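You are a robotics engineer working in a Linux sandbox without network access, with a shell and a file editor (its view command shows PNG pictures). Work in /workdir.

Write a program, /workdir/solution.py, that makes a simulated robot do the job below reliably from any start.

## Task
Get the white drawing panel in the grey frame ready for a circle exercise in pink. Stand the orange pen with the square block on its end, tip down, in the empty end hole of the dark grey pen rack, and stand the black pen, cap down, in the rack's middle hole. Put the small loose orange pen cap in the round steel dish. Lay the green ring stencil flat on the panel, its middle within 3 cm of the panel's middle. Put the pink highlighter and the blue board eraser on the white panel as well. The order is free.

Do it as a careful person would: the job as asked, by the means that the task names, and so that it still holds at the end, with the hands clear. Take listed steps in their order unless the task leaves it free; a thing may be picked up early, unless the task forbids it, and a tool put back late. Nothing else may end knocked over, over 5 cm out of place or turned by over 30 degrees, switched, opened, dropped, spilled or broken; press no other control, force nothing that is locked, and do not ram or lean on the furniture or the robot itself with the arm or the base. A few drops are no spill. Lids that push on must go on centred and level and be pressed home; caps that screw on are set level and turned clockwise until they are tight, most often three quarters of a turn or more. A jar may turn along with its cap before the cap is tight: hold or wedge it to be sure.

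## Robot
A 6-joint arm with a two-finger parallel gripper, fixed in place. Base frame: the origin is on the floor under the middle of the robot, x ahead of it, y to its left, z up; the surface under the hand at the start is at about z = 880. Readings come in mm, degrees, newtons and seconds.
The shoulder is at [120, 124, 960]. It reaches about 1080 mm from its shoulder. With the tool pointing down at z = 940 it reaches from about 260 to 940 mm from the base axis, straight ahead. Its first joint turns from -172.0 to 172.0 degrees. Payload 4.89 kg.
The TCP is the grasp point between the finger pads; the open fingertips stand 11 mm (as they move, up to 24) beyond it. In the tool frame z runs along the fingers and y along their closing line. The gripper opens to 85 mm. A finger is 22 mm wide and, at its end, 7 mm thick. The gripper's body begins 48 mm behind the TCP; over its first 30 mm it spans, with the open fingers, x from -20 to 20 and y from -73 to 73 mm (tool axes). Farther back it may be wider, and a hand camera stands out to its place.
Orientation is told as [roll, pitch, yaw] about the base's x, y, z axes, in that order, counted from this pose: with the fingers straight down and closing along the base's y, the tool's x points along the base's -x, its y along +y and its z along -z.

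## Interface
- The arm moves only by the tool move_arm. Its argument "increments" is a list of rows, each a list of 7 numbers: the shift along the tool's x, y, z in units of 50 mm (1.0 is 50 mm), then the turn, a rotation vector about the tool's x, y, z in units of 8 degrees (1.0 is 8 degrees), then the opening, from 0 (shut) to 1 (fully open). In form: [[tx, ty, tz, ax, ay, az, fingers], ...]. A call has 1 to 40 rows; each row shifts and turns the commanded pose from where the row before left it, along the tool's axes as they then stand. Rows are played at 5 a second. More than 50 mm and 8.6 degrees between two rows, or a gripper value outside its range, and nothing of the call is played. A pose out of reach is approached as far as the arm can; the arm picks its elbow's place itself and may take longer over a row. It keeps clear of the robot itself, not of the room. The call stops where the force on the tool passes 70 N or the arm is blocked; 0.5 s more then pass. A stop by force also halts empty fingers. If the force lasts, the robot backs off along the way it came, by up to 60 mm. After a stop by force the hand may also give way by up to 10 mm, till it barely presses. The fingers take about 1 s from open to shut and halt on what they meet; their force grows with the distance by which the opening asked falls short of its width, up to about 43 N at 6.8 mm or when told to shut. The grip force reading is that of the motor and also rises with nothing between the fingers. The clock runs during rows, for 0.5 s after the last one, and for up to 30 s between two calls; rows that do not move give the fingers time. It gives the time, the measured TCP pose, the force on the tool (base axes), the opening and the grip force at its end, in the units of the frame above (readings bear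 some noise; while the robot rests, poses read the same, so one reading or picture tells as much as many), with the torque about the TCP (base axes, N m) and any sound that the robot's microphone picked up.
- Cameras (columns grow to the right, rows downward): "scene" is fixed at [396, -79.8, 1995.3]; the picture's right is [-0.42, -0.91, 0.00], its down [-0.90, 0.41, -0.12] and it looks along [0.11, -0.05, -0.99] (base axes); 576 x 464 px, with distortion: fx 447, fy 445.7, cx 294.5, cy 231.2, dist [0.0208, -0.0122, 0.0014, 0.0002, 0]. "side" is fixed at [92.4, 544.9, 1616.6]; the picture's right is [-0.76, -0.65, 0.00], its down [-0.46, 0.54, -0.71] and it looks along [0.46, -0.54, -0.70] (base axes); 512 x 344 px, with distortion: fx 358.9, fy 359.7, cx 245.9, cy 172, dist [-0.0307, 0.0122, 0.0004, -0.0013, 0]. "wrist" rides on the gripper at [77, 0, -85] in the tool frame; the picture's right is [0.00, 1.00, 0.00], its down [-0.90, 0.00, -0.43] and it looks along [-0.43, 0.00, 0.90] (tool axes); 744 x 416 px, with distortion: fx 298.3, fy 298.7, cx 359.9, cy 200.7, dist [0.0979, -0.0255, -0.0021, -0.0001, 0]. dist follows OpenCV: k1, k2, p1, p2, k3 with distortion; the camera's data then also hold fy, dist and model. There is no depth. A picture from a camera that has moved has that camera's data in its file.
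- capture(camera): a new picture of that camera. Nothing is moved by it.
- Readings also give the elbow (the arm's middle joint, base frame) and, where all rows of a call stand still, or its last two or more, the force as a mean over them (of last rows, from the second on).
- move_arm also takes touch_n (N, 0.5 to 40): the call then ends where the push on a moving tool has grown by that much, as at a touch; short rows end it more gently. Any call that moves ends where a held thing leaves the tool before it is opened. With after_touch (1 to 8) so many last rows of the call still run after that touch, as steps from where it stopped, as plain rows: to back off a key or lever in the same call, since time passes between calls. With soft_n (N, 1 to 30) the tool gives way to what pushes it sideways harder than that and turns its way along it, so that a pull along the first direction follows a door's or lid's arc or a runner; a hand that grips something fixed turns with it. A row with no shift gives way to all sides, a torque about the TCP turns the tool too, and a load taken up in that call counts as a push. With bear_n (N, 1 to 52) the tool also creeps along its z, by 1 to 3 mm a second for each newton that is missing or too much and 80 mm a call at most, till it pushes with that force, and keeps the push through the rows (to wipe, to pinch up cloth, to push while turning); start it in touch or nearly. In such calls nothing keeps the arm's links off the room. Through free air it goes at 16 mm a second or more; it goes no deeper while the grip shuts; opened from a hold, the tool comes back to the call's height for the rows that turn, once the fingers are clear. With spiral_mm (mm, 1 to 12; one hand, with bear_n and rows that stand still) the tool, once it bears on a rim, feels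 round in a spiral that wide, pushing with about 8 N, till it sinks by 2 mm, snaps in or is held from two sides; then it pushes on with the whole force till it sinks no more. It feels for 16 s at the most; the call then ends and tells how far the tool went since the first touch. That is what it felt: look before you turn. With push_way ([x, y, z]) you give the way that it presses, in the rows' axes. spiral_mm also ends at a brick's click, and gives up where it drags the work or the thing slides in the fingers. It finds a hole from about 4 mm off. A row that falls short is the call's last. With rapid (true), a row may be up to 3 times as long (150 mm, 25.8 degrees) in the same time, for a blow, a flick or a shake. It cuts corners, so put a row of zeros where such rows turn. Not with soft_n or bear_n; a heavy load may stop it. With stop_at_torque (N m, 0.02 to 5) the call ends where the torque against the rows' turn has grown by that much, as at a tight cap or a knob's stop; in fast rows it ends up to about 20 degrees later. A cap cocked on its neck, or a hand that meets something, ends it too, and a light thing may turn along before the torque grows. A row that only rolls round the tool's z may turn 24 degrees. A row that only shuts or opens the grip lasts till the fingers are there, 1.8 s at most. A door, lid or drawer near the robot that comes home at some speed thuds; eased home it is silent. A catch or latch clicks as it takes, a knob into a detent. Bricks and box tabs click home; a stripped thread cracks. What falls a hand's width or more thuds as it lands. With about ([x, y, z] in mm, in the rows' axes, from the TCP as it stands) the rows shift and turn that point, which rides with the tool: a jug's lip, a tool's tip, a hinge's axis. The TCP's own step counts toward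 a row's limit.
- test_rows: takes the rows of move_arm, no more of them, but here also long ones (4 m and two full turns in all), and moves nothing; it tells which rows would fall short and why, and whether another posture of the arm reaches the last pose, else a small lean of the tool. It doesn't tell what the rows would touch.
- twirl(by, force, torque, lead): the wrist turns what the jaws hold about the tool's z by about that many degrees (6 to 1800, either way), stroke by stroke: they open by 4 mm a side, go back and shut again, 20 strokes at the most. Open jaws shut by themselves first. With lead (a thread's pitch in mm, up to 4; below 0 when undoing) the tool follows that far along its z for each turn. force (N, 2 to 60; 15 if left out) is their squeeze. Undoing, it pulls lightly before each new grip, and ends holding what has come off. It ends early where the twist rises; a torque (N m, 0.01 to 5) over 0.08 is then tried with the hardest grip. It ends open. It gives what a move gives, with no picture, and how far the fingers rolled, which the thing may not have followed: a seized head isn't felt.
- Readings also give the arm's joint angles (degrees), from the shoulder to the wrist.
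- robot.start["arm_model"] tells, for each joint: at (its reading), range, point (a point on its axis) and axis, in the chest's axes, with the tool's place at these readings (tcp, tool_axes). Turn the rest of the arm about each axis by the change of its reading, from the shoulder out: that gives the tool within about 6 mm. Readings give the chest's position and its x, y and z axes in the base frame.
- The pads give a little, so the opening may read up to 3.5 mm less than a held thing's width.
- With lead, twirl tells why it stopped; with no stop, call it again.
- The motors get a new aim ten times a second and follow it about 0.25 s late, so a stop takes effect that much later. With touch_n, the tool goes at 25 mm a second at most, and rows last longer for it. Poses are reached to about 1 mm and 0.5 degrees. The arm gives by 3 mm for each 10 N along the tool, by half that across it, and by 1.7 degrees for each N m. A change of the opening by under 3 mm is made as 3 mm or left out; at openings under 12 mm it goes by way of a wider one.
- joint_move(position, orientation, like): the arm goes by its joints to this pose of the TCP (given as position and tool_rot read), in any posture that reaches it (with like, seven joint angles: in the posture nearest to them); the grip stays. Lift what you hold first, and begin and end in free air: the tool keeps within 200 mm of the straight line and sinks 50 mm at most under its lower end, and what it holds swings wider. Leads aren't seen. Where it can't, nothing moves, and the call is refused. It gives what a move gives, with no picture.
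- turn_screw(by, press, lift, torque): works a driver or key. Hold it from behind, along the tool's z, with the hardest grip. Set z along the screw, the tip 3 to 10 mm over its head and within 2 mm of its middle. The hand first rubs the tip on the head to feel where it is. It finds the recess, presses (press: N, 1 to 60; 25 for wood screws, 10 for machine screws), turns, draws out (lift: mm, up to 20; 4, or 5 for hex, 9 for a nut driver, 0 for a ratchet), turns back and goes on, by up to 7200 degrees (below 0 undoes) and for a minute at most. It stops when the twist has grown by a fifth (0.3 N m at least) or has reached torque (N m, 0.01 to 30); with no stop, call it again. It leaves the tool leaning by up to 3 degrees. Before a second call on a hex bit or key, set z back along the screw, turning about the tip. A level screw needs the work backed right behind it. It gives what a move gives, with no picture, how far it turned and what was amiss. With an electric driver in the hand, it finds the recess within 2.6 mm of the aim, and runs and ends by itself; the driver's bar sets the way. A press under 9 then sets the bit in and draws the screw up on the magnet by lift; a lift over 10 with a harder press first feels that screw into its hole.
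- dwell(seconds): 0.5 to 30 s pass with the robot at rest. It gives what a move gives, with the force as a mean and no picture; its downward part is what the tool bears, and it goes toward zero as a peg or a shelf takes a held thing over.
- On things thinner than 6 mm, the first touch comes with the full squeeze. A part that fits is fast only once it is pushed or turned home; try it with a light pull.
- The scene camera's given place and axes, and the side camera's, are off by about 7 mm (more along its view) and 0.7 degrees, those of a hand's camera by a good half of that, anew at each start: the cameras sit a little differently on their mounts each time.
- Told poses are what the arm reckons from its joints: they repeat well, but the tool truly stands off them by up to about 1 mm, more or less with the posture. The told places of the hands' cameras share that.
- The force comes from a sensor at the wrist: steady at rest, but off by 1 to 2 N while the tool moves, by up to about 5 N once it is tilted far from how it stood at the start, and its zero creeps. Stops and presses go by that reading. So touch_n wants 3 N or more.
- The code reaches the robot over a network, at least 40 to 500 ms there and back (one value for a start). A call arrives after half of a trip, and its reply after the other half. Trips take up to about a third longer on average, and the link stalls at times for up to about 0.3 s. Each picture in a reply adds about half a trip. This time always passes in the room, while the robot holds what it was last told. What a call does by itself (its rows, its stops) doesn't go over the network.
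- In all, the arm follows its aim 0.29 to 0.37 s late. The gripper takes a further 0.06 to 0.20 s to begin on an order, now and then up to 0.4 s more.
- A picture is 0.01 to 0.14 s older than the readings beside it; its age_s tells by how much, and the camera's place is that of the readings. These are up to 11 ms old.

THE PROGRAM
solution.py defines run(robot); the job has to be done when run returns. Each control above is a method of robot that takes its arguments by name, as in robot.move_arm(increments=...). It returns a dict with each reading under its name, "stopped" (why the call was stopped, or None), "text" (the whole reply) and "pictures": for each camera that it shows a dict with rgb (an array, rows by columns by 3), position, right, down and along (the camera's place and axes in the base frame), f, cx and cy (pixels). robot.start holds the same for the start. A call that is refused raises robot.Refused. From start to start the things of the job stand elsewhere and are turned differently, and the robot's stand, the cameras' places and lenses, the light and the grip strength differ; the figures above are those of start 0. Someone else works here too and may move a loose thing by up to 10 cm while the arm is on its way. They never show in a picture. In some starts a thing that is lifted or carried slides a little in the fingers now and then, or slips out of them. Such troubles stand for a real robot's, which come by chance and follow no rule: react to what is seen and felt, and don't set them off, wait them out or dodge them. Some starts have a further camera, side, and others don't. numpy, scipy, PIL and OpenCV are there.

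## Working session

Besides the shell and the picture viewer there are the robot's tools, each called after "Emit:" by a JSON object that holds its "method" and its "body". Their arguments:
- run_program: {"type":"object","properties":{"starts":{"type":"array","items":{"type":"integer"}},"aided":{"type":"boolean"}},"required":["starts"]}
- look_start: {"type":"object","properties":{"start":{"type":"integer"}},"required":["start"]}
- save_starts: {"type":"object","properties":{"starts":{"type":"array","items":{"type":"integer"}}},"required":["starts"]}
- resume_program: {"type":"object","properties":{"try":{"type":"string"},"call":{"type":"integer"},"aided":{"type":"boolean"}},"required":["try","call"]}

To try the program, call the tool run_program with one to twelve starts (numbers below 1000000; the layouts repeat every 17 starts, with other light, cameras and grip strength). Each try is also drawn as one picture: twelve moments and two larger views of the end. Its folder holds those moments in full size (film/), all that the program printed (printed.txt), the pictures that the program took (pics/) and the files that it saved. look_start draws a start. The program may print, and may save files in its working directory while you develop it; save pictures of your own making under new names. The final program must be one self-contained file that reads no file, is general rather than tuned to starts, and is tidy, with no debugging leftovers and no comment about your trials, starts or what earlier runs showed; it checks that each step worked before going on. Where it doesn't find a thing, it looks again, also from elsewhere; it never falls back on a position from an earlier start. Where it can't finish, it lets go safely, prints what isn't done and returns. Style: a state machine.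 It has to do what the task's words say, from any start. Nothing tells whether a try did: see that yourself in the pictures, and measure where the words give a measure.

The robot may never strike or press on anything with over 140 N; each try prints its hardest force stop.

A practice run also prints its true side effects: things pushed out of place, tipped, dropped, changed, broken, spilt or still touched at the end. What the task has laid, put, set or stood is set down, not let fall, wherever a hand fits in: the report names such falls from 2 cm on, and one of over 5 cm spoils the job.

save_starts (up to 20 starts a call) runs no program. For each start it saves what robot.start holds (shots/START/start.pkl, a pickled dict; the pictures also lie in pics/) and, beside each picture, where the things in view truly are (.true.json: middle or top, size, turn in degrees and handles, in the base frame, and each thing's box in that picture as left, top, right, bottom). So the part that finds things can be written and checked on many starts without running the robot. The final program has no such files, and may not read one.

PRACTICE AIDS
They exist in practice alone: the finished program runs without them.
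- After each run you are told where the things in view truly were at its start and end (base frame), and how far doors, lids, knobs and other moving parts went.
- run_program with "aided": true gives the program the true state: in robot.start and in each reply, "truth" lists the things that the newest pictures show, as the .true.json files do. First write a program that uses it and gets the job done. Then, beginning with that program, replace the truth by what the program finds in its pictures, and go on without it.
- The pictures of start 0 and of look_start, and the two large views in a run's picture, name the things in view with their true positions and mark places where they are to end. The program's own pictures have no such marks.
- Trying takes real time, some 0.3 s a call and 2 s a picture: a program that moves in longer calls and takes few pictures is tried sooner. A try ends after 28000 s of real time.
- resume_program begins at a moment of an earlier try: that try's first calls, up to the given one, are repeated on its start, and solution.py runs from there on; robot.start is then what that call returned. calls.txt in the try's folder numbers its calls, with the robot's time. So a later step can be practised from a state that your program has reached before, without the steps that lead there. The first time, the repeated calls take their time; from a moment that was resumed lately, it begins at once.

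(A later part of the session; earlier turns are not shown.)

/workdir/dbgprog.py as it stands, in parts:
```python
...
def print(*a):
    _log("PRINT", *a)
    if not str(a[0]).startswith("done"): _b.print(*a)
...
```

```bash
cd /workdir && cat src/f_plan.py
```

```text
# --------------------------------------------------------------------------
# Where to look from, how to hold a thing and where to take it
# --------------------------------------------------------------------------


@dataclass
class Handling:
    """How a thing is held.

    width: between the pads.  opening: on the way down.  squeeze: the opening asked for to hold it.
    spots: where along its length the pads may go.  gaps: left under the fingertips.
    turns, pitches, rolls: how the tool may stand to it.  lift: how high it is carried.
    """

    width: float
    opening: float
    spots: tuple
    gaps: tuple
    turns: tuple = (0, 180)
    pitches: tuple = (0, 12, -12, 24, -24, 36, -36)
    rolls: tuple = (0, 10, -10, 20, -20)
    squeeze: float = 0.0
    lift: float = 36.0


CARRYING = {
    "cap": Handling(12.0, 36.0, (0, 7, -7), (1.5, 7.5), rolls=(0,), squeeze=7.0),
    "black pen": Handling(11.2, 30.0, (0, 17, -17, 35, -35), (0.0,)),
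    "orange pen": Handling(25.0, 42.0, (56,), (2.0, 7.5)),
    "eraser": Handling(44.0, 66.0, (0, 22, -22), (5.0, 12.0)),
    "highlighter": Handling(17.0, 36.0, (0, 20, -20, 38, -38), (1.5, 5.0)),
    # The ring is so thin that it pops out of a firm pinch.
    "ring": Handling(72.0, 80.0, (0, 7, -7), (0.0,), pitches=(0,), rolls=(0,), squeeze=71.0, lift=19.0),
}
UPENDING = {
    "black pen": Handling(11.2, 30.0, (17,), (0.0,), turns=(0,), pitches=(45,), rolls=(0,)),
    "orange pen": Handling(25.0, 42.0, (56,), (2.0, 7.5), turns=(0,), pitches=(45,), rolls=(0,)),
}
DRAGGING = Handling(0.0, 0.0, (0,), (0.0,), pitches=(0, 8, -8, 16, -16, 24, -24), rolls=(0,))
HOLE_OF = {"black pen": 0, "orange pen": 2}
HOVER, DESCENT, WITHDRAWAL, DRAG_SLACK = 105.0, 36.0, 65.0, 13.0
HIGH_OVER_HOLE, LOW_OVER_HOLE = 42.0, 14.0


@dataclass
class Grip:
    """The tool's pose at the thing, and the thing's pose in the tool once it is held.

    floor: the height of what is under the fingertips.  gap: how far over it they are to shut.
    bite: how far the pads reach past the thing's middle.
    """

    handling: Handling
    tool: Pose
    held: Pose
    floor: float
    gap: float
    bite: float

    @property
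    def hover(self):
        return self.tool @ Pose(-HOVER * Z, np.eye(3))


@dataclass
class Delivery:
    """The thing's pose at the end, and the tool's poses on the way to over there."""

    goal: Pose
    way: tuple
    low: bool = True


def leaning(yaw, pitch=0.0, roll=0.0):
    """The tool's axes; with no lean the camera trails when the tool moves along the yaw."""
    return turn(Z, yaw) @ turn(X, roll) @ turn(Y, pitch) @ TOOL_DOWN


def outward(point):
    return bearing(point - SHOULDER)


def angle_between(first, second):
    return length(turn_vector(first.axes.T @ second.axes))


class Planner:
    def __init__(self, bench, mount):
        self.bench = bench
        self.mount = mount

    def room(self, opening, sideways, above, without=(), load=()):
        shape = np.vstack([hand_shape(opening), *[(*point, 0.0) for point in load]])
        return Room(self.bench.obstacles(without), self.bench.height, shape, sideways, above)

    def travel(self, start, goal):
        """The poses of an empty hand on its way, or None."""
        move = Move(start, goal)
        stations = move.search(self.room(FULL_OPENING, 20.0, 12.0), self.bench.height + np.array([220, 320]))
        return None if stations is None else move.way(stations)

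    def viewpoints(self, point, distance, tilt, swing):
        """Tool poses from which the wrist camera sees a point, the nearest to the wish first."""
        room = self.room(FULL_OPENING, 24.0, 16.0)
        ray = self.mount((0.0, -0.15 * distance, distance))
        squint = np.degrees(np.arccos(self.mount.axes[2, 2]))
        changes = itertools.product((0, 25, -25, 50, -50, 85, -85), (0, 12, -15, 25), (0, 60, 120))
        for turned, tilted, raised in sorted(changes, key=lambda change: np.abs(change) @ (1, 3, 0.8)):
            axes = leaning(outward(point) + swing + turned, -squint - tilt - tilted)
            pose = Pose(point - axes @ ray + raised * Z, axes)
            if room.fits(pose):
                yield pose

    def grip(self, sighting, handling, yaw, pitch, roll, spot, gap):
        pose, is_round, heading = sighting.pose, not sighting.model.period, turn(Z, yaw) @ X
        axes, centre = leaning(yaw, pitch, roll), pose.at + spot * (heading if is_round else pose.axes[:, 0])
        tips = np.vstack([fingertips(handling.opening), fingertips(handling.width)]) @ axes.T
        floor = self.bench.surface(centre + tips - tips.mean(axis=0)).max()
        tool = Pose(centre + axes[:, 2] * (floor + gap - tips[:, 2].min() - centre[2]) / axes[2, 2], axes)
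        held = tool.inverse() @ Pose(pose.at, turn(heading, roll) @ pose.axes)
        lower_side = tool.inverse()(centre)[2] + abs(held.axes[1, 2]) * handling.width / 2
        return Grip(handling, tool, held, floor, gap, finger_reach(handling.width) - lower_side)

    def grips(self, name, sighting, handling, tool):
        """The grips that can be reached, the easiest from the tool's present pose first."""
        pose = sighting.pose
        yaws = pose.yaw + np.array(handling.turns) if sighting.model.period else \
            self.bench.pose("panel").yaw + np.arange(0, 360, 30)
        options = [(option, self.grip(sighting, handling, *option)) for option in
                   itertools.product(yaws, handling.pitches, handling.rolls, handling.spots, handling.gaps)]

        def effort(option):
            (yaw, pitch, roll, spot, gap), grip = option
            turning = abs(wrap(yaw - outward(pose.at))) + angle_between(tool, grip.tool)
            return abs(pitch) + 2.5 * abs(roll) + 0.8 * abs(spot) + gap + turning / 8 + 40 * max(1 - grip.bite, 0)

        near, far = self.room(handling.opening, 4.0, 0.5, [name]), self.room(FULL_OPENING, 22.0, 14.0)
        for _, grip in sorted(options, key=effort):
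            if near.fits(*(grip.tool.shifted(up * Z) for up in (0, DESCENT, 70))) and far.fits(grip.hover):
                yield grip

    def goals(self, name, model):
        """The poses in which a thing may end, each with a cost."""
        bench, panel, yaws = self.bench, self.bench.pose("panel"), range(0, 360, 15)
        if name in HOLE_OF:
            hole, across = bench.hole(HOLE_OF[name]), bench.pose("rack").yaw + 90
            middle = hole + (model.half[0] - HOLE_DEPTH) * Z
            return [(Pose(middle, turn(Z, across + yaw) @ turn(Y, -90)), 2 * abs(wrap(2 * yaw))) for yaw in yaws]
        if name in ("cap", "ring"):
            x, y, _ = bench.pose("dish" if name == "cap" else "panel").at
            return [(bench.resting(model, x, y, panel.yaw + yaw), 0) for yaw in yaws]
        usual = 90.0 if name == "eraser" else -90.0
        return [(bench.resting(model, *panel((0, y, 0))[:2], panel.yaw + yaw), abs(y - usual))
                for y in (90, -90, 100, -100, 80, -80) for yaw in (0, 180)]

    def resting_places(self, name, model, near):
        """Free places at the front of the bench, each with a cost."""
        obstacles, places = self.bench.obstacles([name]), []
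        for x, y in itertools.product((-340, -300), range(-650, 300, 50)):
            point = self.bench.pose("panel")((x, y, 0))
            pose = self.bench.resting(model, point[0], point[1], outward(point))
            if distances(pose(hull(model)), obstacles).min() > 45:
                places.append((pose, length(point - near)))
        return sorted(places, key=lambda place: place[1])

    def arrivals(self, name, model, tool, held, goals):
        """The goals at which the hand can let go, the easiest first, each with the move to over it."""
        handling, floor = CARRYING[name], self.bench.height
        carrying = self.room(handling.width, 12.0, 4.0, [name], held(hull(model)))
        releasing = self.room(handling.width + 12, 3.0, 0.5, [name])

        def effort(option):
            end = option[0] @ held.inverse()
            return option[1] + 0.3 * abs(Move(tool, end).swing) + abs(wrap(end.yaw + 180 - outward(end.at))) * 0.5

        for goal, _ in sorted(goals, key=effort):
            tips = (goal @ held.inverse())(fingertips(handling.width))
            goal = goal.shifted(max(np.max(self.bench.surface(tips) - tips[:, 2]), 0.0) * Z)
            end = goal @ held.inverse()
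            foot = held(-model.half[0] * X if is_upright(goal) else -model.half[2] * Z)
            height = RACK_TOP + HIGH_OVER_HOLE if is_upright(goal) else \
                DISH_TOP + 9 if name == "cap" else handling.lift
            over = end.shifted((floor + height - end(foot)[2]) * Z)
            if (releasing.fits(end, end @ Pose(-WITHDRAWAL * Z, np.eye(3)))
                    and carrying.fits(over, over if is_upright(goal) else end.shifted(12 * Z))):
                lifted = tool.shifted(max(floor + handling.lift - tool(foot)[2], 0.0) * Z)
                yield goal, Move(lifted, over, foot)

    def delivery(self, name, model, tool, held, goals):
        """A low way from the tool's pose to over one of the goals, or None."""
        carrying = self.room(CARRYING[name].width, 12.0, 4.0, [name], held(hull(model)))
        heights = self.bench.height + CARRYING[name].lift + np.array([0, 13, 25, 140])
        for goal, move in itertools.islice(self.arrivals(name, model, tool, held, goals), 2):
            stations = move.search(carrying, heights, 0.06, lambda places: self.bench.covers(places, 50.0))
            if stations is not None:
                low = stations[:, 2].max() < max(move.ends[1, 2], heights[2]) + 1
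                return Delivery(goal, move.way([(*tool(move.foot), 0, 0), *stations], step=32.0), low)
        return None

    def direct(self, name, sighting, handling, tool, goals):
        """A grip and a delivery to one of the goals, a low one if there is any; or None."""
        useful = (grip for grip in itertools.islice(self.grips(name, sighting, handling, tool), 80)
                  if any(self.arrivals(name, sighting.model, grip.tool, grip.held, goals)))
        plans = []
        for grip in itertools.islice(useful, 8):
            delivery = self.delivery(name, sighting.model, grip.tool, grip.held, goals)
            if delivery and delivery.low:
                return grip, delivery
            if delivery:
                plans.append((grip, delivery))
        return plans[0] if plans else None

    def staged(self, name, sighting, tool, goals):
        """As direct, to a place from which a pen can be upended."""
        for place in self.resting_places(name, sighting.model, sighting.pose.at)[:10]:
            if self.direct(name, Sighting(sighting.model, place[0]), UPENDING[name], tool, goals):
                plan = self.direct(name, sighting, CARRYING[name], tool, [place])
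                if plan:
                    return plan
        return None

    def dragged(self, name, sighting, tool):
        """As direct, for sliding the ring to the panel's middle or to a freer place close by."""
        bench, pose, panel = self.bench, sighting.pose, self.bench.pose("panel")
        obstacles, room = bench.obstacles([name]), self.room(0.0, 2.0, -2.0, [name])

        def crowding(goal):
            return 0.1 * length(goal.at - panel.at) - min(distances(goal(hull(sighting.model)), obstacles).min(), 40)

        goals = [bench.resting(sighting.model, *place[:2], 0.0)
                 for place in [panel.at, *(pose.at + disc(65.0, 0.0)[::2])] if bench.covers(place, 50.0)]
        grips = list(itertools.islice(self.grips(name, sighting, DRAGGING, tool), 8))
        for goal, grip in itertools.product([goals[0], *sorted(goals[1:], key=crowding)[:4]], grips):
            pull = (goal.at - pose.at) * (1, 1, 0)
            move = Move(grip.tool, grip.tool.shifted(pull * (1 + DRAG_SLACK / length(pull))))
            if move.is_clear(room, *move.ends):
                return grip, Delivery(goal, move.way(step=4.0))
        return None

    def transfer(self, name, tool, stubborn=False):
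        """A grip and a delivery to where the thing belongs, or else to where it is easier to take; or None."""
        sighting = self.bench.seen[name]
        goals = self.goals(name, sighting.model)
        if name in UPENDING:
            return self.direct(name, sighting, UPENDING[name], tool, goals) or self.staged(name, sighting, tool, goals)
        plan = self.direct(name, sighting, CARRYING[name], tool, goals)
        if name == "ring" and (stubborn or not plan or plan[0].bite < 0.5):
            return self.dragged(name, sighting, tool) or plan
        return plan
```

```bash
cd /workdir && cat src/g_job.py src/z_debug.py
```

```text
# --------------------------------------------------------------------------
# The job
# --------------------------------------------------------------------------

TASKS = {
    "cap": "put the orange pen cap in the dish",
    "black pen": "stand the black pen in the rack's middle hole",
    "orange pen": "stand the orange pen in the rack's end hole",
    "eraser": "put the eraser on the panel",
    "highlighter": "put the highlighter on the panel",
    "ring": "lay the ring stencil in the middle of the panel",
}
MOST_TRIES, MOST_SETBACKS_IN_A_ROW = 16, 5
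PARKING_RADIUS, PARKING_HEIGHT, DUCKED_HEIGHT, PARKING_YAWS = 480.0, 230.0, 145.0, (80.0, -65.0)


class State(Enum):
    SURVEY = auto()
    CALIBRATE = auto()
    CHOOSE = auto()
    FIND = auto()
    APPROACH = auto()
    REACH = auto()
    GRASP = auto()
    DRAG = auto()
    CARRY = auto()
    INSERT = auto()
    SET_DOWN = auto()
    RELEASE = auto()
    RECOVER = auto()
    FINISH = auto()
    GIVE_UP = auto()
    DONE = auto()


class Job:
    """Each state has a method of its name, which gives the next state or raises a Setback."""

    def __init__(self, robot):
        self.arm, self.bench = Arm(robot), Bench()
        self.scene = View(robot.start["pictures"]["scene"])
        self.planner = Planner(self.bench, self.arm.tool.inverse() @ View(robot.start["pictures"]["wrist"]).told)
        self.ready = False
        self.name = "bench"
        self.waiting, self.done, self.tries = list(TASKS), set(), Counter()
        self.handled, self.reached_at, self.setbacks = False, [], 0
        self.brought_to_rack = {}
        self.grip = self.delivery = self.held = None

    def run(self):
        state = State.SURVEY
        while state is not State.DONE:
            try:
                state = getattr(self, state.name.lower())()
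            except (Setback, self.arm.robot.Refused) as setback:
                print(f"{self.name}, {state.name.lower()}: {setback}")
                self.setbacks += 1
                if state in (State.FINISH, State.GIVE_UP):
                    state = State.DONE
                else:
                    state = State.RECOVER if self.setbacks < MOST_SETBACKS_IN_A_ROW else State.GIVE_UP
        for name, task in TASKS.items():
            print("done:" if name in self.done else "NOT done:", task)

    # ---- States

    def survey(self):
        """Gets a first idea of the bench from the scene camera."""
        for yaw in PARKING_YAWS:
            self.swing_to(yaw)
            view = self.arm.look("scene")
            for name in MODELS:
                found = self.bench.search(view, name, self.scene_middle(), 850.0)
                if found and name not in self.bench.seen:
                    self.bench.note(name, found[0])
            if "panel" in self.bench.seen and "rack" in self.bench.seen:
                return State.CALIBRATE
        raise Setback("the panel and the rack are not both in sight")

    def calibrate(self):
        """Finds how the wrist camera sits, then the exact places of panel and rack."""
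        middle = (self.bench.pose("panel").at + self.bench.pose("rack").at) / 2
        views = [self.look_at(middle, *wish) for wish in
                 [(330, 0, 70), (330, -18, 0), (330, 0, -70), (330, 35, 0), (470, 0, 0)]]
        calibration = calibrate_mount(views, middle)
        if calibration is None:
            raise Setback("too few marks were seen on the bench")
        self.arm.mount_error = self.arm.mount_error @ calibration[0]
        self.bench.height = calibration[1]
        self.locate("panel")
        self.bench.orient_rack(self.locate("rack"))
        self.ready = True
        return State.CHOOSE

    def choose(self):
        """Goes through the tasks until a whole round finds nothing to do."""
        if not self.waiting and self.handled:
            self.waiting, self.handled = list(TASKS), False
        self.waiting = [name for name in self.waiting if self.tries[name] < MOST_TRIES]
        if not self.waiting:
            return State.FINISH
        self.name, self.reached_at = self.waiting.pop(0), []
        return State.FIND

    def find(self):
        """Finds the thing and sees whether it is where it belongs."""
        self.done.discard(self.name)
        self.tries[self.name] += 1
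        self.setbacks = 0
        if not self.stands_in_rack():
            self.locate(self.name)
        if self.bench.in_place(self.name):
            self.done.add(self.name)
            return State.CHOOSE
        return State.APPROACH if self.tries[self.name] < MOST_TRIES else State.CHOOSE

    def approach(self):
        """Hovers over the thing, and follows it if it has moved.  What is blocked waits for the next round."""
        if self.name == "cap" or self.name in HOLE_OF:
            self.locate("dish" if self.name == "cap" else "rack")
        misses = sum(length(place - self.bench.pose(self.name).at) < 30 for place in self.reached_at)
        for looks in range(5):
            plan = self.planner.transfer(self.name, self.arm.tool, stubborn=misses % 4 == 3)
            if not plan:
                print(f"{self.name}: there is no clear way to move it now")
                return State.CHOOSE
            self.grip, self.delivery = plan
            hover, tool = self.grip.hover, self.arm.tool
            if looks and length(hover.at - tool.at) < 20 and angle_between(hover, tool) < 10:
                return State.REACH
            self.travel(hover)
            if not self.bench.notice(self.arm.look(), self.name, self.bench.pose(self.name).at, 130.0):
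                raise Setback("it is not where it was")
        raise Setback("it keeps moving")

    def reach(self):
        """Lowers the fingers round the thing or into the ring, to a touch of the bench if the thing is low."""
        arm, grip = self.arm, self.grip
        self.handled = True
        self.reached_at.append(self.bench.pose(self.name).at)
        arm.set_opening(grip.handling.opening)
        arm.go(grip.tool.shifted(DESCENT * Z))
        spare = grip.tool(fingertips(arm.opening))[:, 2].min() - grip.floor
        touched = arm.lower(DESCENT + (spare + 6.0 if grip.gap < 3.0 else 0.0))
        if touched and arm.tool.at[2] > grip.tool.at[2] - spare + 4.0:
            raise Setback("the fingers met something on their way down")
        if grip.handling is DRAGGING:
            if not touched:
                raise Setback("the fingers did not reach the bench")
            return State.DRAG
        if touched and spare > 1.0:
            arm.go(arm.tool.shifted(spare * Z))
        return State.GRASP

    def grasp(self):
        self.arm.set_opening(self.grip.handling.squeeze)
        self.held = self.grip.held
        self.check_hold()
        return State.CARRY

    def drag(self):
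        """Slides the ring along, with the fingertips bearing lightly on the bench inside it."""
        at, axes = self.delivery.way
        self.bench.seen[self.name].pose = self.delivery.goal
        self.arm.follow(at - at[0] + self.arm.tool.at, axes, bear_n=3.0)
        self.let_go()
        return State.FIND

    def carry(self):
        self.arm.follow(*self.delivery.way)
        self.check_hold()
        if self.name == "cap":
            self.follow_dish()
        return State.INSERT if is_upright(self.delivery.goal) else State.SET_DOWN

    def insert(self):
        """Sees how the pen sits in the fingers and where the hole is, then feels the pen in.

        A touch on the rack's top tells how far along the camera's ray the tip truly is.
        """
        arm, model, hole = self.arm, HELD[self.name], self.bench.hole(HOLE_OF[self.name])
        self.brought_to_rack[self.name] = 0
        ahead, felt = np.cross(arm.tool.axes[:, 1], Z), np.zeros(3)
        for nudge in (0, 0, 2.5, -2.5, 0, 5, -5):
            self.hold_over(hole, HIGH_OVER_HOLE)
            self.held = fit_held(arm.look(at_fingers=True), model, arm.tool, self.grip.held).shifted(felt)
            self.hold_over(hole, LOW_OVER_HOLE)
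            hole = fit_hole(arm.look(), hole)
            self.hold_over(hole + nudge * ahead, LOW_OVER_HOLE)
            touched = arm.lower(LOW_OVER_HOLE + HOLE_DEPTH + 8)
            self.check_hold()
            tip = (arm.tool @ self.held)(-model.half[0] * X)
            depth, ray = hole[2] - tip[2], tip - arm.tool(self.planner.mount.at)
            if depth > HOLE_DEPTH - (15 if touched else 0):
                return State.RELEASE
            if abs(depth) < 10:
                felt += depth / ray[2] * ray @ arm.tool.axes
            arm.go(arm.tool.shifted((max(depth, 0) + LOW_OVER_HOLE) * Z))
        raise Setback("the pen does not go into its hole")

    def set_down(self):
        """Lowers the thing to a touch; one that has sagged in the fingers is pressed level."""
        def height_left():
            return self.arm.tool.at[2] - (self.delivery.goal @ self.held.inverse()).at[2]

        self.arm.lower(height_left() + 8.0)
        if height_left() > 8.0:
            self.arm.lower(height_left(), force=11.0)
        if height_left() > 20.0:
            self.arm.go(self.arm.tool.shifted(15 * Z))
            raise Setback("something is in its place")
        return State.RELEASE

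    def release(self):
        self.bench.seen[self.name].pose = self.arm.tool @ self.held
        self.let_go()
        return State.FIND

    def recover(self):
        """Lays down what is still held, and brings the hand into free air."""
        if self.held is not None:
            self.arm.play([np.zeros(6)] * 2)
            sighting = self.bench.seen[self.name]
            sighting.pose = self.arm.tool @ self.held
            holding = self.holding()
            if holding and self.setbacks < 3:
                if is_upright(sighting.pose):
                    self.hold_over(sighting.pose.at_height(self.bench.height + RACK_TOP).at, HIGH_OVER_HOLE)
                places = self.planner.resting_places(self.name, sighting.model, sighting.pose.at)
                self.delivery = self.planner.delivery(self.name, sighting.model, self.arm.tool, self.held, places)
                if self.delivery:
                    return State.CARRY
            if holding:
                self.arm.lower(120.0)
            sighting.pose = self.bench.resting(sighting.model, *sighting.pose.at[:2], sighting.pose.yaw)
            self.let_go()
        elif self.arm.tool.at[2] < self.bench.height + 100:
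            self.let_go()
        if not self.ready:
            return State.SURVEY
        return State.FIND if self.tries[self.name] < MOST_TRIES else State.CHOOSE

    def finish(self):
        """Brings the hand clear of everything."""
        self.swing_to(0.0)
        return State.DONE

    def give_up(self):
        """Lets go, having lowered what may still be held."""
        if self.held is not None:
            self.arm.lower(120.0)
        self.let_go()
        return State.DONE

    # ---- Looking

    def scene_middle(self):
        camera = self.scene.camera
        return camera((0, 0, (self.bench.height - camera.at[2]) / camera.axes[2, 2]))

    def look_at(self, point, distance=320.0, tilt=0.0, swing=0.0):
        for pose in itertools.islice(self.planner.viewpoints(point, distance, tilt, swing), 4):
            way = self.planner.travel(self.arm.tool, pose)
            if way:
                self.arm.follow(*way)
                return self.arm.look()
        raise Setback("there is no clear way to look there")

    def places_to_search(self, name):
        """Where it was last, where the scene camera sees its like, then all over the bench."""
        if name in self.bench.seen:
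            last = self.bench.pose(name).at_height(self.bench.height).at
            yield last, 320.0, 0.0, 0.0
            yield last, 380.0, 20.0, 60.0
        self.swing_to(PARKING_YAWS[0])
        for sighting in self.bench.search(self.arm.look("scene"), name, self.scene_middle(), 850.0)[:2]:
            yield sighting.pose.at, 320.0, 0.0, 0.0
        for x, y in [(-300, 200), (-300, -150), (-300, -550), (20, -500), (20, -100)]:
            yield self.bench.pose("panel")((x, y, 0)), 460.0, 10.0, 0.0

    def locate(self, name):
        """Finds a thing in the middle of a close view, and gives that view."""
        for point, distance, tilt, swing in self.places_to_search(name):
            for _ in range(3):
                view = self.look_at(point, distance, tilt, swing)
                if not self.bench.notice(view, name, point, 0.7 * distance):
                    break
                if distance < 400 and length((self.bench.pose(name).at - point)[:2]) < 70:
                    self.bench.refresh(view, name)
                    return view
                point, distance = self.bench.pose(name).at, min(distance, 380.0)
        if name in TASKS:
            self.bench.seen.pop(name, None)
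        self.tries[self.name] += MOST_TRIES // 3
        raise Setback(f"the {name} is not to be seen")

    def stands_in_rack(self):
        """Looks into the rack for a pen that has been brought there, each time from another side."""
        if self.name not in self.brought_to_rack:
            return False
        hole, model = self.bench.hole(HOLE_OF[self.name]), MODELS[self.name][0]
        swing = (0.0, 20.0, -20.0)[self.brought_to_rack[self.name] % 3]
        self.brought_to_rack[self.name] += 1
        standing = fit_standing(self.look_at(hole + 30 * Z, 250.0, 50.0, swing), model, hole)
        if standing:
            self.bench.note(self.name, Sighting(model, standing))
        return standing is not None

    def follow_dish(self):
        """Makes sure that the dish is still under the cap."""
        before = self.bench.pose("dish").at
        if length((self.delivery.goal.at - before)[:2]) > 10:
            return
        if not self.bench.notice(self.arm.look(), "dish", before, 130.0):
            raise Setback("the dish is not where it was")
        if length(self.bench.pose("dish").at - before) > 15:
            raise Setback("the dish has been moved")

    # ---- Moving and holding

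    def travel(self, goal):
        way = self.planner.travel(self.arm.tool, goal)
        if not way:
            raise Setback("there is no clear way there")
        self.arm.follow(*way)

    def swing_to(self, yaw):
        """Draws the arm in and swings it round over the bench; on the right it ducks under the mast's head."""
        def parked(angle, radius=PARKING_RADIUS):
            height = np.interp(angle, (-75, -50), (DUCKED_HEIGHT, PARKING_HEIGHT))
            return Pose(SHOULDER + turn(Z, angle) @ (radius, 0, height), leaning(angle))

        if "panel" in self.bench.seen:
            self.travel(parked(np.clip(outward(self.arm.tool.at), -60.0, 20.0)))
        here = self.arm.tool.at - SHOULDER
        first, last = (bearing(here) + 4, length(here[:2]), 0.0), (yaw, PARKING_RADIUS, 1.0)
        arc = [(*parked(angle, radius).at, share, share)
               for angle, radius, share in np.linspace(first, last, 2 + int(abs(yaw - first[0]) / 30))]
        self.arm.follow(*Move(self.arm.tool, parked(yaw)).way([(*self.arm.tool.at, 0, 0), *arc]))

    def holding(self):
        """The opening tells this, except for the lightly pinched ring, which is looked for."""
        arm, handling = self.arm, self.grip.handling
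        if self.name != "ring":
            return abs(arm.opening - handling.width) < 4.5 and arm.opening > handling.squeeze + 2.0
        model, pose = MODELS["ring"][0], arm.tool @ self.held
        return fit_outline(arm.look(), model, lambda change: pose.shifted((*change, 0.0)), (1.0, 1.0)).fit > 0.55

    def check_hold(self):
        if not self.holding():
            raise Setback("it is not in the fingers")

    def hold_over(self, point, height):
        """Holds the pen upright with its tip over a point."""
        pen = self.arm.tool @ self.held
        hinge = np.degrees(np.cross(pen.axes[:, 0], Z))
        axes = pen.axes if length(hinge) < 1.2 else turn(hinge, 1.0) @ pen.axes
        middle = point + height * Z + self.bench.seen[self.name].model.half[0] * axes[:, 0]
        self.arm.go(Pose(middle, axes) @ self.held.inverse())

    def let_go(self):
        """Opens a little, draws the hand back along the fingers and opens it wide."""
        self.held = None
        self.arm.set_opening(min(max(self.arm.opening + 12.0, 24.0), FULL_OPENING))
        self.arm.go(self.arm.tool @ Pose(-WITHDRAWAL * Z, np.eye(3)))
        self.arm.set_opening(FULL_OPENING)


def run(robot):
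    Job(robot).run()


# ---- debugging wrapper (not part of the final program)
import time as _time, builtins as _b
_LOG = open("log.txt", "w")
_T = {"truth": [], "job": None, "n": 0}
np.set_printoptions(precision=1, suppress=True, linewidth=200)
def _log(*a):
    _LOG.write(" ".join(map(str, a)) + "\n"); _LOG.flush()
def print(*a):
    _log("PRINT", *a)
    if not str(a[0]).startswith("done"): _b.print(*a)
def _wrap(owner, name, after):
    old = getattr(owner, name) if not isinstance(owner, dict) else owner[name]
    def new(*a, **k):
        t = _time.process_time()
        try: r = old(*a, **k)
        except Setback as e:
            after(e, _time.process_time() - t, *a, **k); raise
        after(r, _time.process_time() - t, *a, **k); return r
    if isinstance(owner, dict): owner[name] = new
    else: setattr(owner, name, new)
def _play(r, t, arm, steps, **o):
    d = arm.reading
    _log(f"    mv t={d['time']} n={len(steps)} {'touch ' if o else ''}{d['position']} {d['tool_rot']} F{d['contact_force']} o={d['opening']}/{arm.asked:.0f} g={d['grasp_force']}", d["stopped"] or "", d.get("sound", "") or "")
_wrap(Arm, "play", _play)
def _look(r, t, arm, camera="wrist", **k):
    _T["truth"] = arm.reading.get("truth", []); _T["n"] += 1; r.n = _T["n"]
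    _log(f"   PIC {_T['n']} {camera} t={arm.reading['time']}")
_wrap(Arm, "look", _look)
_N = {"eraser": "board eraser", "ring": "circle stencil", "highlighter": "highlighter", "dish": "steel parts dish", "black pen": "worn pen", "rack": "pen rack", "orange pen": "pen", "cap": "pen cap", "panel": "drawing frame"}
def _err(name, pose):
    at = pose((4, 0, 0)) if name == "black pen" else pose.at
    c = [np.array(t["centre"]) - at for t in _T["truth"] if t["name"] == _N[name] and "centre" in t]
    return f"true-est {min(c, key=length)}" if c else ""
def _search(r, t, bench, view, name, middle, radius):
    _log(f"     search {name} r={radius:.0f} {t:.1f}s", [(round(float(s.fit), 2), s.pose.at.round().tolist(), round(s.pose.yaw)) for s in r[:3]], _err(name, r[0].pose) if r else "")
_wrap(Bench, "search", _search)
_wrap(globals(), "calibrate_mount", lambda r, t, *a: _log("   calib", r and (r[0].at, turn_vector(r[0].axes) * 10, r[1]), f"{t:.1f}s"))
def _held(r, t, view, model, tool, held):
    if isinstance(r, Exception): return
    tip = -model.half[0] * X
    _log("   held: tip moved (world)", (tool @ r)(tip) - (tool @ held)(tip), "turn", turn_vector(held.axes.T @ r.axes), "fit", np.array(outline_fit(view, model, tool @ r, 3)) * 100, _err(_T["job"].name, tool @ r), f"{t:.1f}s")
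_wrap(globals(), "fit_held", _held)
_wrap(globals(), "fit_hole", lambda r, t, view, hole: _log("   hole", r, "" if isinstance(r, Exception) else (r - hole, round(outline_fit(view, HOLE, Pose(r, np.eye(3)), 3)[0], 2))))
_wrap(globals(), "fit_standing", lambda r, t, *a: _log("   standing", r and r.axes[:, 0] * 100))
_wrap(Planner, "transfer", lambda r, t, *a, **k: _log(f"   plan {t:.1f}s", "" if not r or isinstance(r, Exception) else (r[0].tool.at, r[0].tool.axes[:, 2] * 100, r[0].gap, "goal", r[1].goal.at, len(r[1].way[0]))))
for _s in State:
    if _s is not State.DONE:
        def _mk(n, old):
            def new(job):
                _T["job"] = job; _log(n.upper(), job.name); return old(job)
            return new
        setattr(Job, _s.name.lower(), _mk(_s.name, getattr(Job, _s.name.lower())))
_wrap(globals(), "fit_outline", lambda r, t, view, model, place, *a, **k: _log("   ring held fit", round(r.fit, 2), r.pose.at - place(np.zeros(2)).at) if "holding" in place.__qualname__ else None)
```

```bash
cd /workdir && cat ex_ring4.py ex_slip.py ex_drop.py t_plan.py t_ringplan.py; tail -n 30 runs/023_*/solution.py | head -60; ls runs
```

```text
def run(robot):
    job = Job(robot); arm = job.arm
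    LOG = open("log.txt", "w")
    def say(*a): LOG.write(" ".join(map(str, a)) + "\n"); LOG.flush()
    def where():
        arm.look()
        t = [t for t in arm.reading["truth"] if t["name"] == "circle stencil"]
        return t[0] if t else None
    T = {t["name"]: t for t in robot.start["truth"]}
    ring = np.array(T["circle stencil"]["centre"]); home = ring.copy()
    panel = T["white drawing panel"]; p = np.array(panel.get("centre", panel.get("top"))); R = turn(Z, panel["yaw"] + 90)
    home = (p + R @ (-350, -650, 0)) * (1, 1, 0) + 881 * Z; away = home + R @ (55, 45, 0)
    yaw = outward(ring)
    rng = np.random.default_rng(int(ring[0]))
    job.swing_to(max(yaw, -65))
    arm.go(Pose(ring + 200 * Z, leaning(yaw)))
    t = where()
    for rep in range(REPS):
      for name in rng.permutation(VARIANTS):
        if t is None: say("gone"); return
        ring = np.array(t["centre"]); y = yaw + rng.uniform(-20, 20)
        axes = leaning(y); off = 29.3 if name == "wall" else 0.0
        spot = rng.uniform(-6, 6) if name != "wall" else 0.0
        at = ring + axes[:, 1] * off + axes[:, 0] * spot
        wide = 24 if name == "wall" else 80
        arm.asked = wide
        arm.go(Pose(at, axes).at_height(880 + finger_reach(wide) + 10))
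        arm.lower(22)
        info = dict(v=str(name), rel=round((y - t["yaw"]) % 360, 1), spot=round(spot, 1), z0=arm.tool.at[2])
        st = [away, home, away] if length(ring - home) < length(ring - away) else [home, away, home]
        st = [s + axes[:, 1] * off for s in st]
        res = ""; t0 = arm.reading["time"]
        try:
            if name == "heavy": arm.go(arm.tool.shifted(-6 * Z))
            if name == "wall": arm.go(arm.tool.shifted(-2.5 * Z))
            arm.set_opening({"full": 0, "wall": 9}.get(name, 68))
            if name.startswith("light"):
                w = arm.opening; info["w"] = w
                ask = w - 0.5
                for k in range(4):
                    arm.set_opening(w + 4.5)
                    if name == "lightup" and k == 0: arm.go(arm.tool.shifted(1.5 * Z))
                    arm.set_opening(ask)
                    g = arm.reading["grasp_force"]; info.setdefault("gs", []).append((round(ask, 1), arm.opening, g))
                    if 2.5 < g < 9: break
                    ask += -0.3 if g < 3 else 0.3
            d = arm.reading; info.update(o=d["opening"], g=d["grasp_force"], Fz=d["contact_force"][2], M=d["moment"], rot=d["tool_rot"][:2])
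            t0 = d["time"]
            poses = [arm.tool] + [Pose(s, leaning(y + 10 * (-1) ** k * (k > 0))).at_height(899 + finger_reach(arm.opening)) for k, s in enumerate([arm.tool.at] + st)]
            ways = [Move(a, b).way(step=16) for a, b in zip(poses, poses[1:])]
            arm.follow(np.concatenate([w[0] for w in ways]), np.concatenate([w[1] for w in ways]))
            info.update(eo=arm.opening, eg=arm.reading["grasp_force"], dur=round(arm.reading["time"] - t0, 1))
            arm.lower(30)
        except Setback as e:
            res = round(arm.reading["time"] - t0, 1)
        arm.set_opening(wide)
        arm.go(Pose((home + away) / 2 * (1, 1, 0) + (0, 0, 1050), leaning(y)))
        t = where()
        if t: info["ok"] = bool(length((np.array(t["centre"]) - st[-1] + axes[:, 1] * off)[:2]) < 14 and not res); info["moved"] = round(length(np.array(t["centre"]) - ring))
        info["lost"] = res
        say(info)

REPS = 7
VARIANTS = ["firm", "heavy", "full", "light", "lightup", "wall"]

_carry = Job.carry
def _slipping(job):
    todo = SLIPS.get(round(job.arm.robot.start["position"][0]), [])
    for item in todo:
        if item[0] == job.name:
            todo.remove(item); at, axes = job.delivery.way; k = max(int(item[1] * len(at)), 2)
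            _log("EXP slip", item, k, len(at)); job.arm.follow(at[:k], axes[:k])
            asked = job.arm.asked; job.arm.set_opening(job.arm.opening + 8); job.arm.set_opening(asked)
            raise Setback("test slip")
    return _carry(job)
Job.carry = _slipping

def drop_at(job, name, x, y, yaw=0.0, height=None):
    """Picks the thing up, carries it to a place in the panel's frame and lets it fall."""
    b, arm = job.bench, job.arm
    job.name = name; job.locate(name)
    s = b.seen[name]; p = b.pose("panel")((x, y, 0))
    goal = Pose(np.array([p[0], p[1], b.height + 10 + s.model.half[2]]), turn(Z, b.pose("panel").yaw + yaw))
    goals = [(goal, 0)] if s.model.period else [(Pose(goal.at, turn(Z, a + b.pose("panel").yaw)), 0) for a in range(0, 360, 30)]
    plan = job.planner.direct(name, s, CARRYING[name], arm.tool, goals)
    if not plan: _log("EXP no plan for drop"); return False
    job.grip, job.delivery = plan
    job.travel(job.grip.hover); job.reach(); job.grasp(); arm.follow(*job.delivery.way)
    s.pose = b.resting(s.model, p[0], p[1], goal.yaw); job.let_go(); return True

def redo(job, name):
    job.tries.clear(); job.name = name; job.waiting = []; job.reached_at = []; state = State.FIND
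    while state not in (State.CHOOSE, State.DONE):
        try: state = getattr(job, state.name.lower())()
        except Setback as e:
            _log("PRINT", name, state.name, e); _b.print(name, state.name, str(e)[:50]); job.setbacks += 1; state = State.RECOVER if job.setbacks < 5 else State.DONE
    return name in job.done

def run(robot):
    job = Job(robot); job.run()
    key = round(robot.start["position"][0])
    for name, *where in CASES.get(key, []):
        _log("EXP", name, where)
        try:
            if not drop_at(job, name, *where): continue
        except Setback as e:
            _log("EXP drop failed", e); job.recover(); redo(job, name); continue
        t = job.arm.reading["time"]; ok = redo(job, name)
        _b.print("EXP", name, where, "ok" if ok else "FAILED", dict(job.tries), round(job.arm.reading["time"] - t))
        if not ok: break
import pickle,sys,time,numpy as np
from prog import *
from vis import things,load,bench as bf
from tl import truth
np.set_printoptions(precision=0,suppress=True,linewidth=200)
def setup(s):
    b=Bench(); c,R=bf(s); yaw=bearing(R[:,0]); T={}
    for k in [s%17]+[k for k in range(100,140) if k%17==s%17]: T={**things(k),**T}
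    b.note('panel',Sighting(MODELS['panel'][0],Pose(c+880*Z,R)))
    def put(n,p,y): m=MODELS[n][0]; b.note(n,Sighting(m,b.resting(m,p[0],p[1],y)))
    put('rack',c+R@[-258,-324,0],yaw+90); put('cap',c+R@[-258,-5,0],0); put('black pen',c+R@[-370,-96,0],yaw); put('orange pen',c+R@[11,93,0],yaw+17)
    for n in ('dish','ring','eraser','highlighter'): put(n,*T[n])
    return b
if __name__=='__main__':
  for s in map(int,sys.argv[1:]):
    b=setup(s); st=pickle.load(open(f'shots/{s}/start.pkl','rb'))
    class R: start=st
    tool=Arm(R).tool; P=Planner(b,tool.inverse()@View(st['pictures']['wrist']).told)
    print('==',s); tool=Pose(SHOULDER+(480,0,230),leaning(0))
    for n in ['cap','black pen','orange pen','orange pen','eraser','highlighter','ring']:
        t0=time.time()
        vp=next(P.viewpoints(b.pose(n).at,320,0,0),None); w=vp and P.travel(tool,vp)
        if not w: print('  no view',n,vp); continue
        r=P.transfer(n,vp)
        if not r: print('  ',n,'NO PLAN',round(time.time()-t0,1)); continue
        g,d=r
        w2=P.travel(vp,g.hover)
        at,ax=d.way; lows=np.array([Pose(a,x)(g.held(hull(b.seen[n].model)))[:,2].min() for a,x in zip(at,ax)])-880
        e=Rotation.from_matrix(g.tool.axes@TOOL_DOWN).as_euler('yxz',degrees=True); end=d.goal@g.held.inverse()
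        print(f'   {n:12s} rows {len(w[0])}/{w2 and len(w2[0])}/{len(at)} lean {e} gap {g.gap} off {g.held.at[0]:.0f} h {np.median(lows):.0f}/{lows.max():.0f} goal {b.pose("panel").inverse()(d.goal.at)} yaw {wrap(bearing(end.axes[:,1])-90-b.pose("panel").yaw):.0f} t={time.time()-t0:.1f}')
        b.seen[n].pose=d.goal; tool=end@Pose(-WITHDRAWAL*Z,np.eye(3))
from t_plan import *
s=int(sys.argv[1]); b=setup(s); st=pickle.load(open(f'shots/{s}/start.pkl','rb'))
class R: start=st
tool=Arm(R).tool; P=Planner(b,tool.inverse()@View(st['pictures']['wrist']).told); pl=b.pose('panel')
for k in TASKS:
    if k=='ring': break
    b.seen[k].pose=min(P.goals(k,b.seen[k].model),key=lambda g:g[1])[0]
m=MODELS['ring'][0]; tool=Pose(SHOULDER+(480,0,230),leaning(0))
def d(r):
    if not r: return 'NONE'
    g,dl=r; return f"{'drag' if g.handling is DRAGGING else 'pinch'} floor {g.floor-880:.0f} bite {g.bite:.1f} yaw {wrap(bearing(g.tool.axes[:,1])-90-pl.yaw):.0f} -> {pl.inverse()(dl.goal.at)}"
for x,y in [(x,0) for x in (-145,-135,-128,-122,-118,-115,-112,-109,-104,-95,-86,-82,-78,-74,-70,-62,-55,-40)]+[(-112,-160),(-120,-150),(-100,-165),(-100,-150),(-125,-175),(0,-175),(-50,-165),(-80,-130),(-60,-45),(-30,-45)]:
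    b.seen['ring'].pose=b.resting(m,*pl((x,y,0))[:2],0); t0=time.time()
    print((x,y),f"z {b.pose('ring').at[2]-880:.1f}",d(P.transfer('ring',tool)),'|',d(P.transfer('ring',tool,True)),f'{time.time()-t0:.1f}')
==> runs/023_start11/solution.py <==
def run(robot):
    job = Job(robot); job.run()
    key = round(robot.start["position"][0])
    for name, *where in CASES.get(key, []):
        _log("EXP", name, where)
        try:
            if not drop_at(job, name, *where): continue
        except Setback as e:
            _log("EXP drop failed", e); job.recover(); redo(job, name); continue
        t = job.arm.reading["time"]; ok = redo(job, name)
        _b.print("EXP", name, where, "ok" if ok else "FAILED", dict(job.tries), round(job.arm.reading["time"] - t))
        if not ok: break

_carry = Job.carry
def _slipping(job):
    todo = SLIPS.get(round(job.arm.robot.start["position"][0]), [])
    for item in todo:
        if item[0] == job.name:
            todo.remove(item); at, axes = job.delivery.way; k = max(int(item[1] * len(at)), 2)
            _log("EXP slip", item, k, len(at)); job.arm.follow(at[:k], axes[:k])
            asked = job.arm.asked; job.arm.set_opening(job.arm.opening + 8); job.arm.set_opening(asked)
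            raise Setback("test slip")
    return _carry(job)
Job.carry = _slipping

CASES = {509: [("ring", -115, 5), ("ring", -111, 0), ("ring", -80, 0), ("ring", -112, -160)],
         430: [("ring", -120, 5), ("ring", -50, -165), ("ring", -100, -165), ("ring", -125, -175)]}
SLIPS = {284: [("cap", 0.5), ("black pen", 0.6), ("orange pen", 0.25), ("highlighter", 0.7), ("eraser", 0.5)],
         604: [("cap", 0.7), ("black pen", 0.35), ("orange pen", 0.6)],
         525: [("black pen", 0.8), ("orange pen", 0.8)]}

==> runs/023_start12/solution.py <==
def run(robot):
    job = Job(robot); job.run()
    key = round(robot.start["position"][0])
    for name, *where in CASES.get(key, []):
        _log("EXP", name, where)
        try:
            if not drop_at(job, name, *where): continue
        except Setback as e:
            _log("EXP drop failed", e); job.recover(); redo(job, name); continue
        t = job.arm.reading["time"]; ok = redo(job, name)
        _b.print("EXP", name, where, "ok" if ok else "FAILED", dict(job.tries), round(job.arm.reading["time"] - t))
        if not ok: break

_carry = Job.carry
def _slipping(job):
    todo = SLIPS.get(round(job.arm.robot.start["position"][0]), [])
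    for item in todo:
        if item[0] == job.name:
            todo.remove(item); at, axes = job.delivery.way; k = max(int(item[1] * len(at)), 2)
            _log("EXP slip", item, k, len(at)); job.arm.follow(at[:k], axes[:k])
            asked = job.arm.asked; job.arm.set_opening(job.arm.opening + 8); job.arm.set_opening(asked)
            raise Setback("test slip")
    return _carry(job)
Job.carry = _slipping

CASES = {509: [("ring", -115, 5), ("ring", -111, 0), ("ring", -80, 0), ("ring", -112, -160)],
         430: [("ring", -120, 5), ("ring", -50, -165), ("ring", -100, -165), ("ring", -125, -175)]}
002_start0
003_start0
004_start0
005_start0
008_start0
009_start0
010_start1
010_start2
010_start3
010_start6
011_start1
011_start6
012_start0
012_start3
013_start1
013_start3
013_start6
013_start7
014_start0
014_start2
015_start14
016_start126
016_start13
016_start14
017_start14
017_start4
017_start5
017_start6
017_start8
017_start9
018_start10
018_start11
018_start14
019_start0
019_start12
019_start13
019_start15
019_start16
019_start2
019_start4
019_start9
020_start0
020_start12
021_start0
021_start12
021_start4
022_start11
022_start12
022_start135
022_start3
022_start7
023_start11
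023_start12
023_start135
023_start3
023_start7
024_start0
024_start11
024_start15
024_start3
024_start4
024_start8
```

```bash
cd /workdir && cat an4.py an4b.py | head -60; python - <<'E'
import glob,re,collections
import numpy as np
for f in sorted(glob.glob('runs/024_*/log.txt')):
    rows=[eval(l.replace('np.float64',''),{'np':np}) for l in open(f) if l.startswith('{')]
    c=collections.defaultdict(str)
    for r in rows: c[r['v']]+='+' if r.get('ok') else '.'
    print(f,dict(c))
    for r in rows:
        if r['v']=='heavy': print('    ',r.get('ok'),r['rel'],r['spot'],r.get('z0'),r.get('o'),r.get('g'),r.get('Fz'),r.get('eo'),r.get('eg'),r['lost'],r.get('moved'))
E
```

```text
import glob,sys,numpy as np,collections
R=[]
for f in sorted(glob.glob(f'runs/{sys.argv[1]}_*/log.txt')):
    for l in open(f):
        if l.startswith('{'):
            d=eval(l,{'np':np}); d['s']=f.split('start')[1].split('/')[0]; R.append(d)
V=sorted({d['v'] for d in R}); S=sorted({d['s'] for d in R})
for v in V:
    r=[d for d in R if d['v']==v]
    print(f"{v:8s} {sum(d.get('ok',0) for d in r)}/{len(r)}", [f"{s}:{sum(d.get('ok',0) for d in r if d['s']==s)}" for s in S], 'lost at',sorted(d['lost'] for d in r if d['lost']))
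exec(open('an4.py').read())
F=[d for d in R if d['v'] in('firm','heavy','full') and 'o' in d]
for s in S:
    m=np.median([d['o'] for d in F if d['s']==s])
    for d in R:
        if d['s']==s and 'o' in d: d['do']=d['o']-m
for N in (12,16,18,20,24,28,32,36,40,48):
    ph=np.array([np.exp(1j*np.radians(d['rel'])*N) for d in F]); ok=np.array([d.get('ok',0) for d in F],float); do=np.clip([d['do'] for d in F],-.5,.5)
    a=np.mean(ph*(ok-ok.mean())); b=np.mean(ph*(do-do.mean()))
    print(N, round(abs(a),3), round(np.degrees(np.angle(a))), round(abs(b),3), round(np.degrees(np.angle(b))))
c=collections.defaultdict(list)
for d in F: c[round(d['do']*3)].append(d.get('ok',0))
print({k:(sum(v),len(v)) for k,v in sorted(c.items())})
for d in R:
    if d['v'].startswith('light'): print(d['s'],d['v'],d.get('ok'),d['lost'],d.get('w'),d.get('gs'),d.get('Fz'),d.get('eg'))
runs/024_start0/log.txt {'wall': '....+.+', 'light': '+++++.+', 'firm': '++.....', 'heavy': '+++++.+', 'full': '.+.+.++', 'lightup': '.......'}
     True 284.2 -5.4 893.0 71.9 18.9 19.1 71.9 17.0  75
     True 304.2 -0.8 893.2 71.6 16.2 19.2 71.6 19.9  78
     True 272.9 5.7 893.1 71.6 20.2 19.2 71.6 18.9  70
     True 330.4 -2.6 893.4 71.9 20.4 19.9 71.9 18.6  65
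     True 354.4 0.3 893.3 71.6 21.2 19.4 71.6 19.5  79
     False 359.2 -2.5 893.3 71.9 16.9 19.5 None None 5.2 28
     True 45.0 -1.2 893.1 71.9 20.5 20.2 71.9 19.4  71
runs/024_start11/log.txt {'wall': '..+..+.', 'light': '..++.++', 'lightup': '.......', 'full': '.......', 'heavy': '+.++..+', 'firm': '++++++.'}
     True 4.1 -3.5 892.9 71.8 19.5 19.7 71.8 18.4  76
     False 52.7 4.6 893.1 71.4 17.2 20.0 None None 1.5 2
     True 82.7 -5.3 894.3 71.4 20.5 20.1 71.4 20.3  76
     True 96.6 -0.6 892.8 71.4 19.5 20.0 71.4 19.9  81
     False 124.7 -0.2 893.0 71.8 21.0 20.0 None None 6.0 72
     False 134.1 -6.0 892.7 72.2 20.3 19.2 None None 3.9 25
     True 171.2 -5.5 893.2 71.8 20.4 19.9 71.8 19.5  70
runs/024_start15/log.txt {'light': '++.++.+', 'firm': '++++..+', 'full': '.+..++.', 'lightup': '.+.....', 'heavy': '++++.+.', 'wall': '.......'}
     True 290.3 -1.2 893.1 71.4 19.2 18.2 71.4 18.2  63
     True 289.9 2.5 893.2 71.4 18.9 19.1 71.4 18.4  72
     True 340.9 -2.3 892.8 71.8 19.0 18.9 71.4 17.7  73
     True 351.6 4.1 893.1 71.4 18.9 18.9 71.4 18.7  68
     False 32.0 5.1 894.4 71.8 18.7 19.7 None None 2.2 4
     True 63.6 5.4 893.3 71.8 19.8 19.3 71.8 18.7  71
     False 70.7 -1.1 893.1 71.4 18.6 17.8 None None 5.1 9
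runs/024_start3/log.txt {'full': '...++.+', 'light': '...+...', 'firm': '++.++++', 'wall': '++.....', 'lightup': '.......', 'heavy': '.++++.+'}
     False 28.4 1.5 891.9 71.9 17.0 19.8 None None 5.6 68
     True 65.8 -1.2 891.5 71.5 17.7 19.1 71.5 17.4  70
     True 67.8 0.3 891.7 71.5 17.8 19.9 71.5 17.1  52
     True 104.3 -2.8 891.7 71.9 17.5 19.6 71.9 16.2  73
     True 232.7 1.6 893.8 71.5 17.5 20.1 71.5 17.1  85
     False 255.2 4.9 891.8 71.9 17.7 19.6 None None 1.4 4
     True 249.7 -0.2 891.8 71.5 17.2 20.0 71.5 16.3  74
runs/024_start4/log.txt {'wall': '+......', 'light': '...++++', 'firm': '.....++', 'full': '+.+..++', 'heavy': '+++++++', 'lightup': '.....+.'}
     True 27.1 3.7 893.4 71.9 21.1 18.5 71.9 20.2  72
     True 53.4 -0.9 893.5 71.3 19.9 18.8 71.3 18.6  45
     True 36.1 4.2 893.5 71.6 20.2 18.6 71.6 18.8  67
     True 68.3 1.4 893.5 71.6 16.6 19.2 71.6 20.3  76
     True 99.3 5.5 893.3 71.6 19.8 19.0 71.6 18.5  71
     True 110.2 -0.7 893.4 71.6 17.7 17.9 71.6 16.7  69
     True 176.9 5.6 893.3 71.9 20.8 19.0 71.9 20.4  70
runs/024_start8/log.txt {'full': '+..+.+.', 'lightup': '.......', 'heavy': '++++.++', 'wall': '.++..++', 'firm': '+++.+++', 'light': '++.+++.'}
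     True 127.6 5.2 893.1 71.2 18.9 18.7 71.2 17.9  68
     True 185.9 -4.5 892.6 71.5 19.3 19.1 71.5 19.0  72
     True 227.1 -0.2 892.9 72.0 18.5 18.6 72.0 17.9  80
     True 218.7 3.3 892.7 71.5 19.4 18.5 71.5 19.1  70
     False 254.7 5.1 893.1 72.0 19.1 18.1 None None 1.4 4
     True 285.6 -4.9 892.9 72.0 19.6 17.8 72.0 17.7  74
     True 328.3 -4.8 893.0 72.0 19.5 18.0 71.2 18.4  74
```

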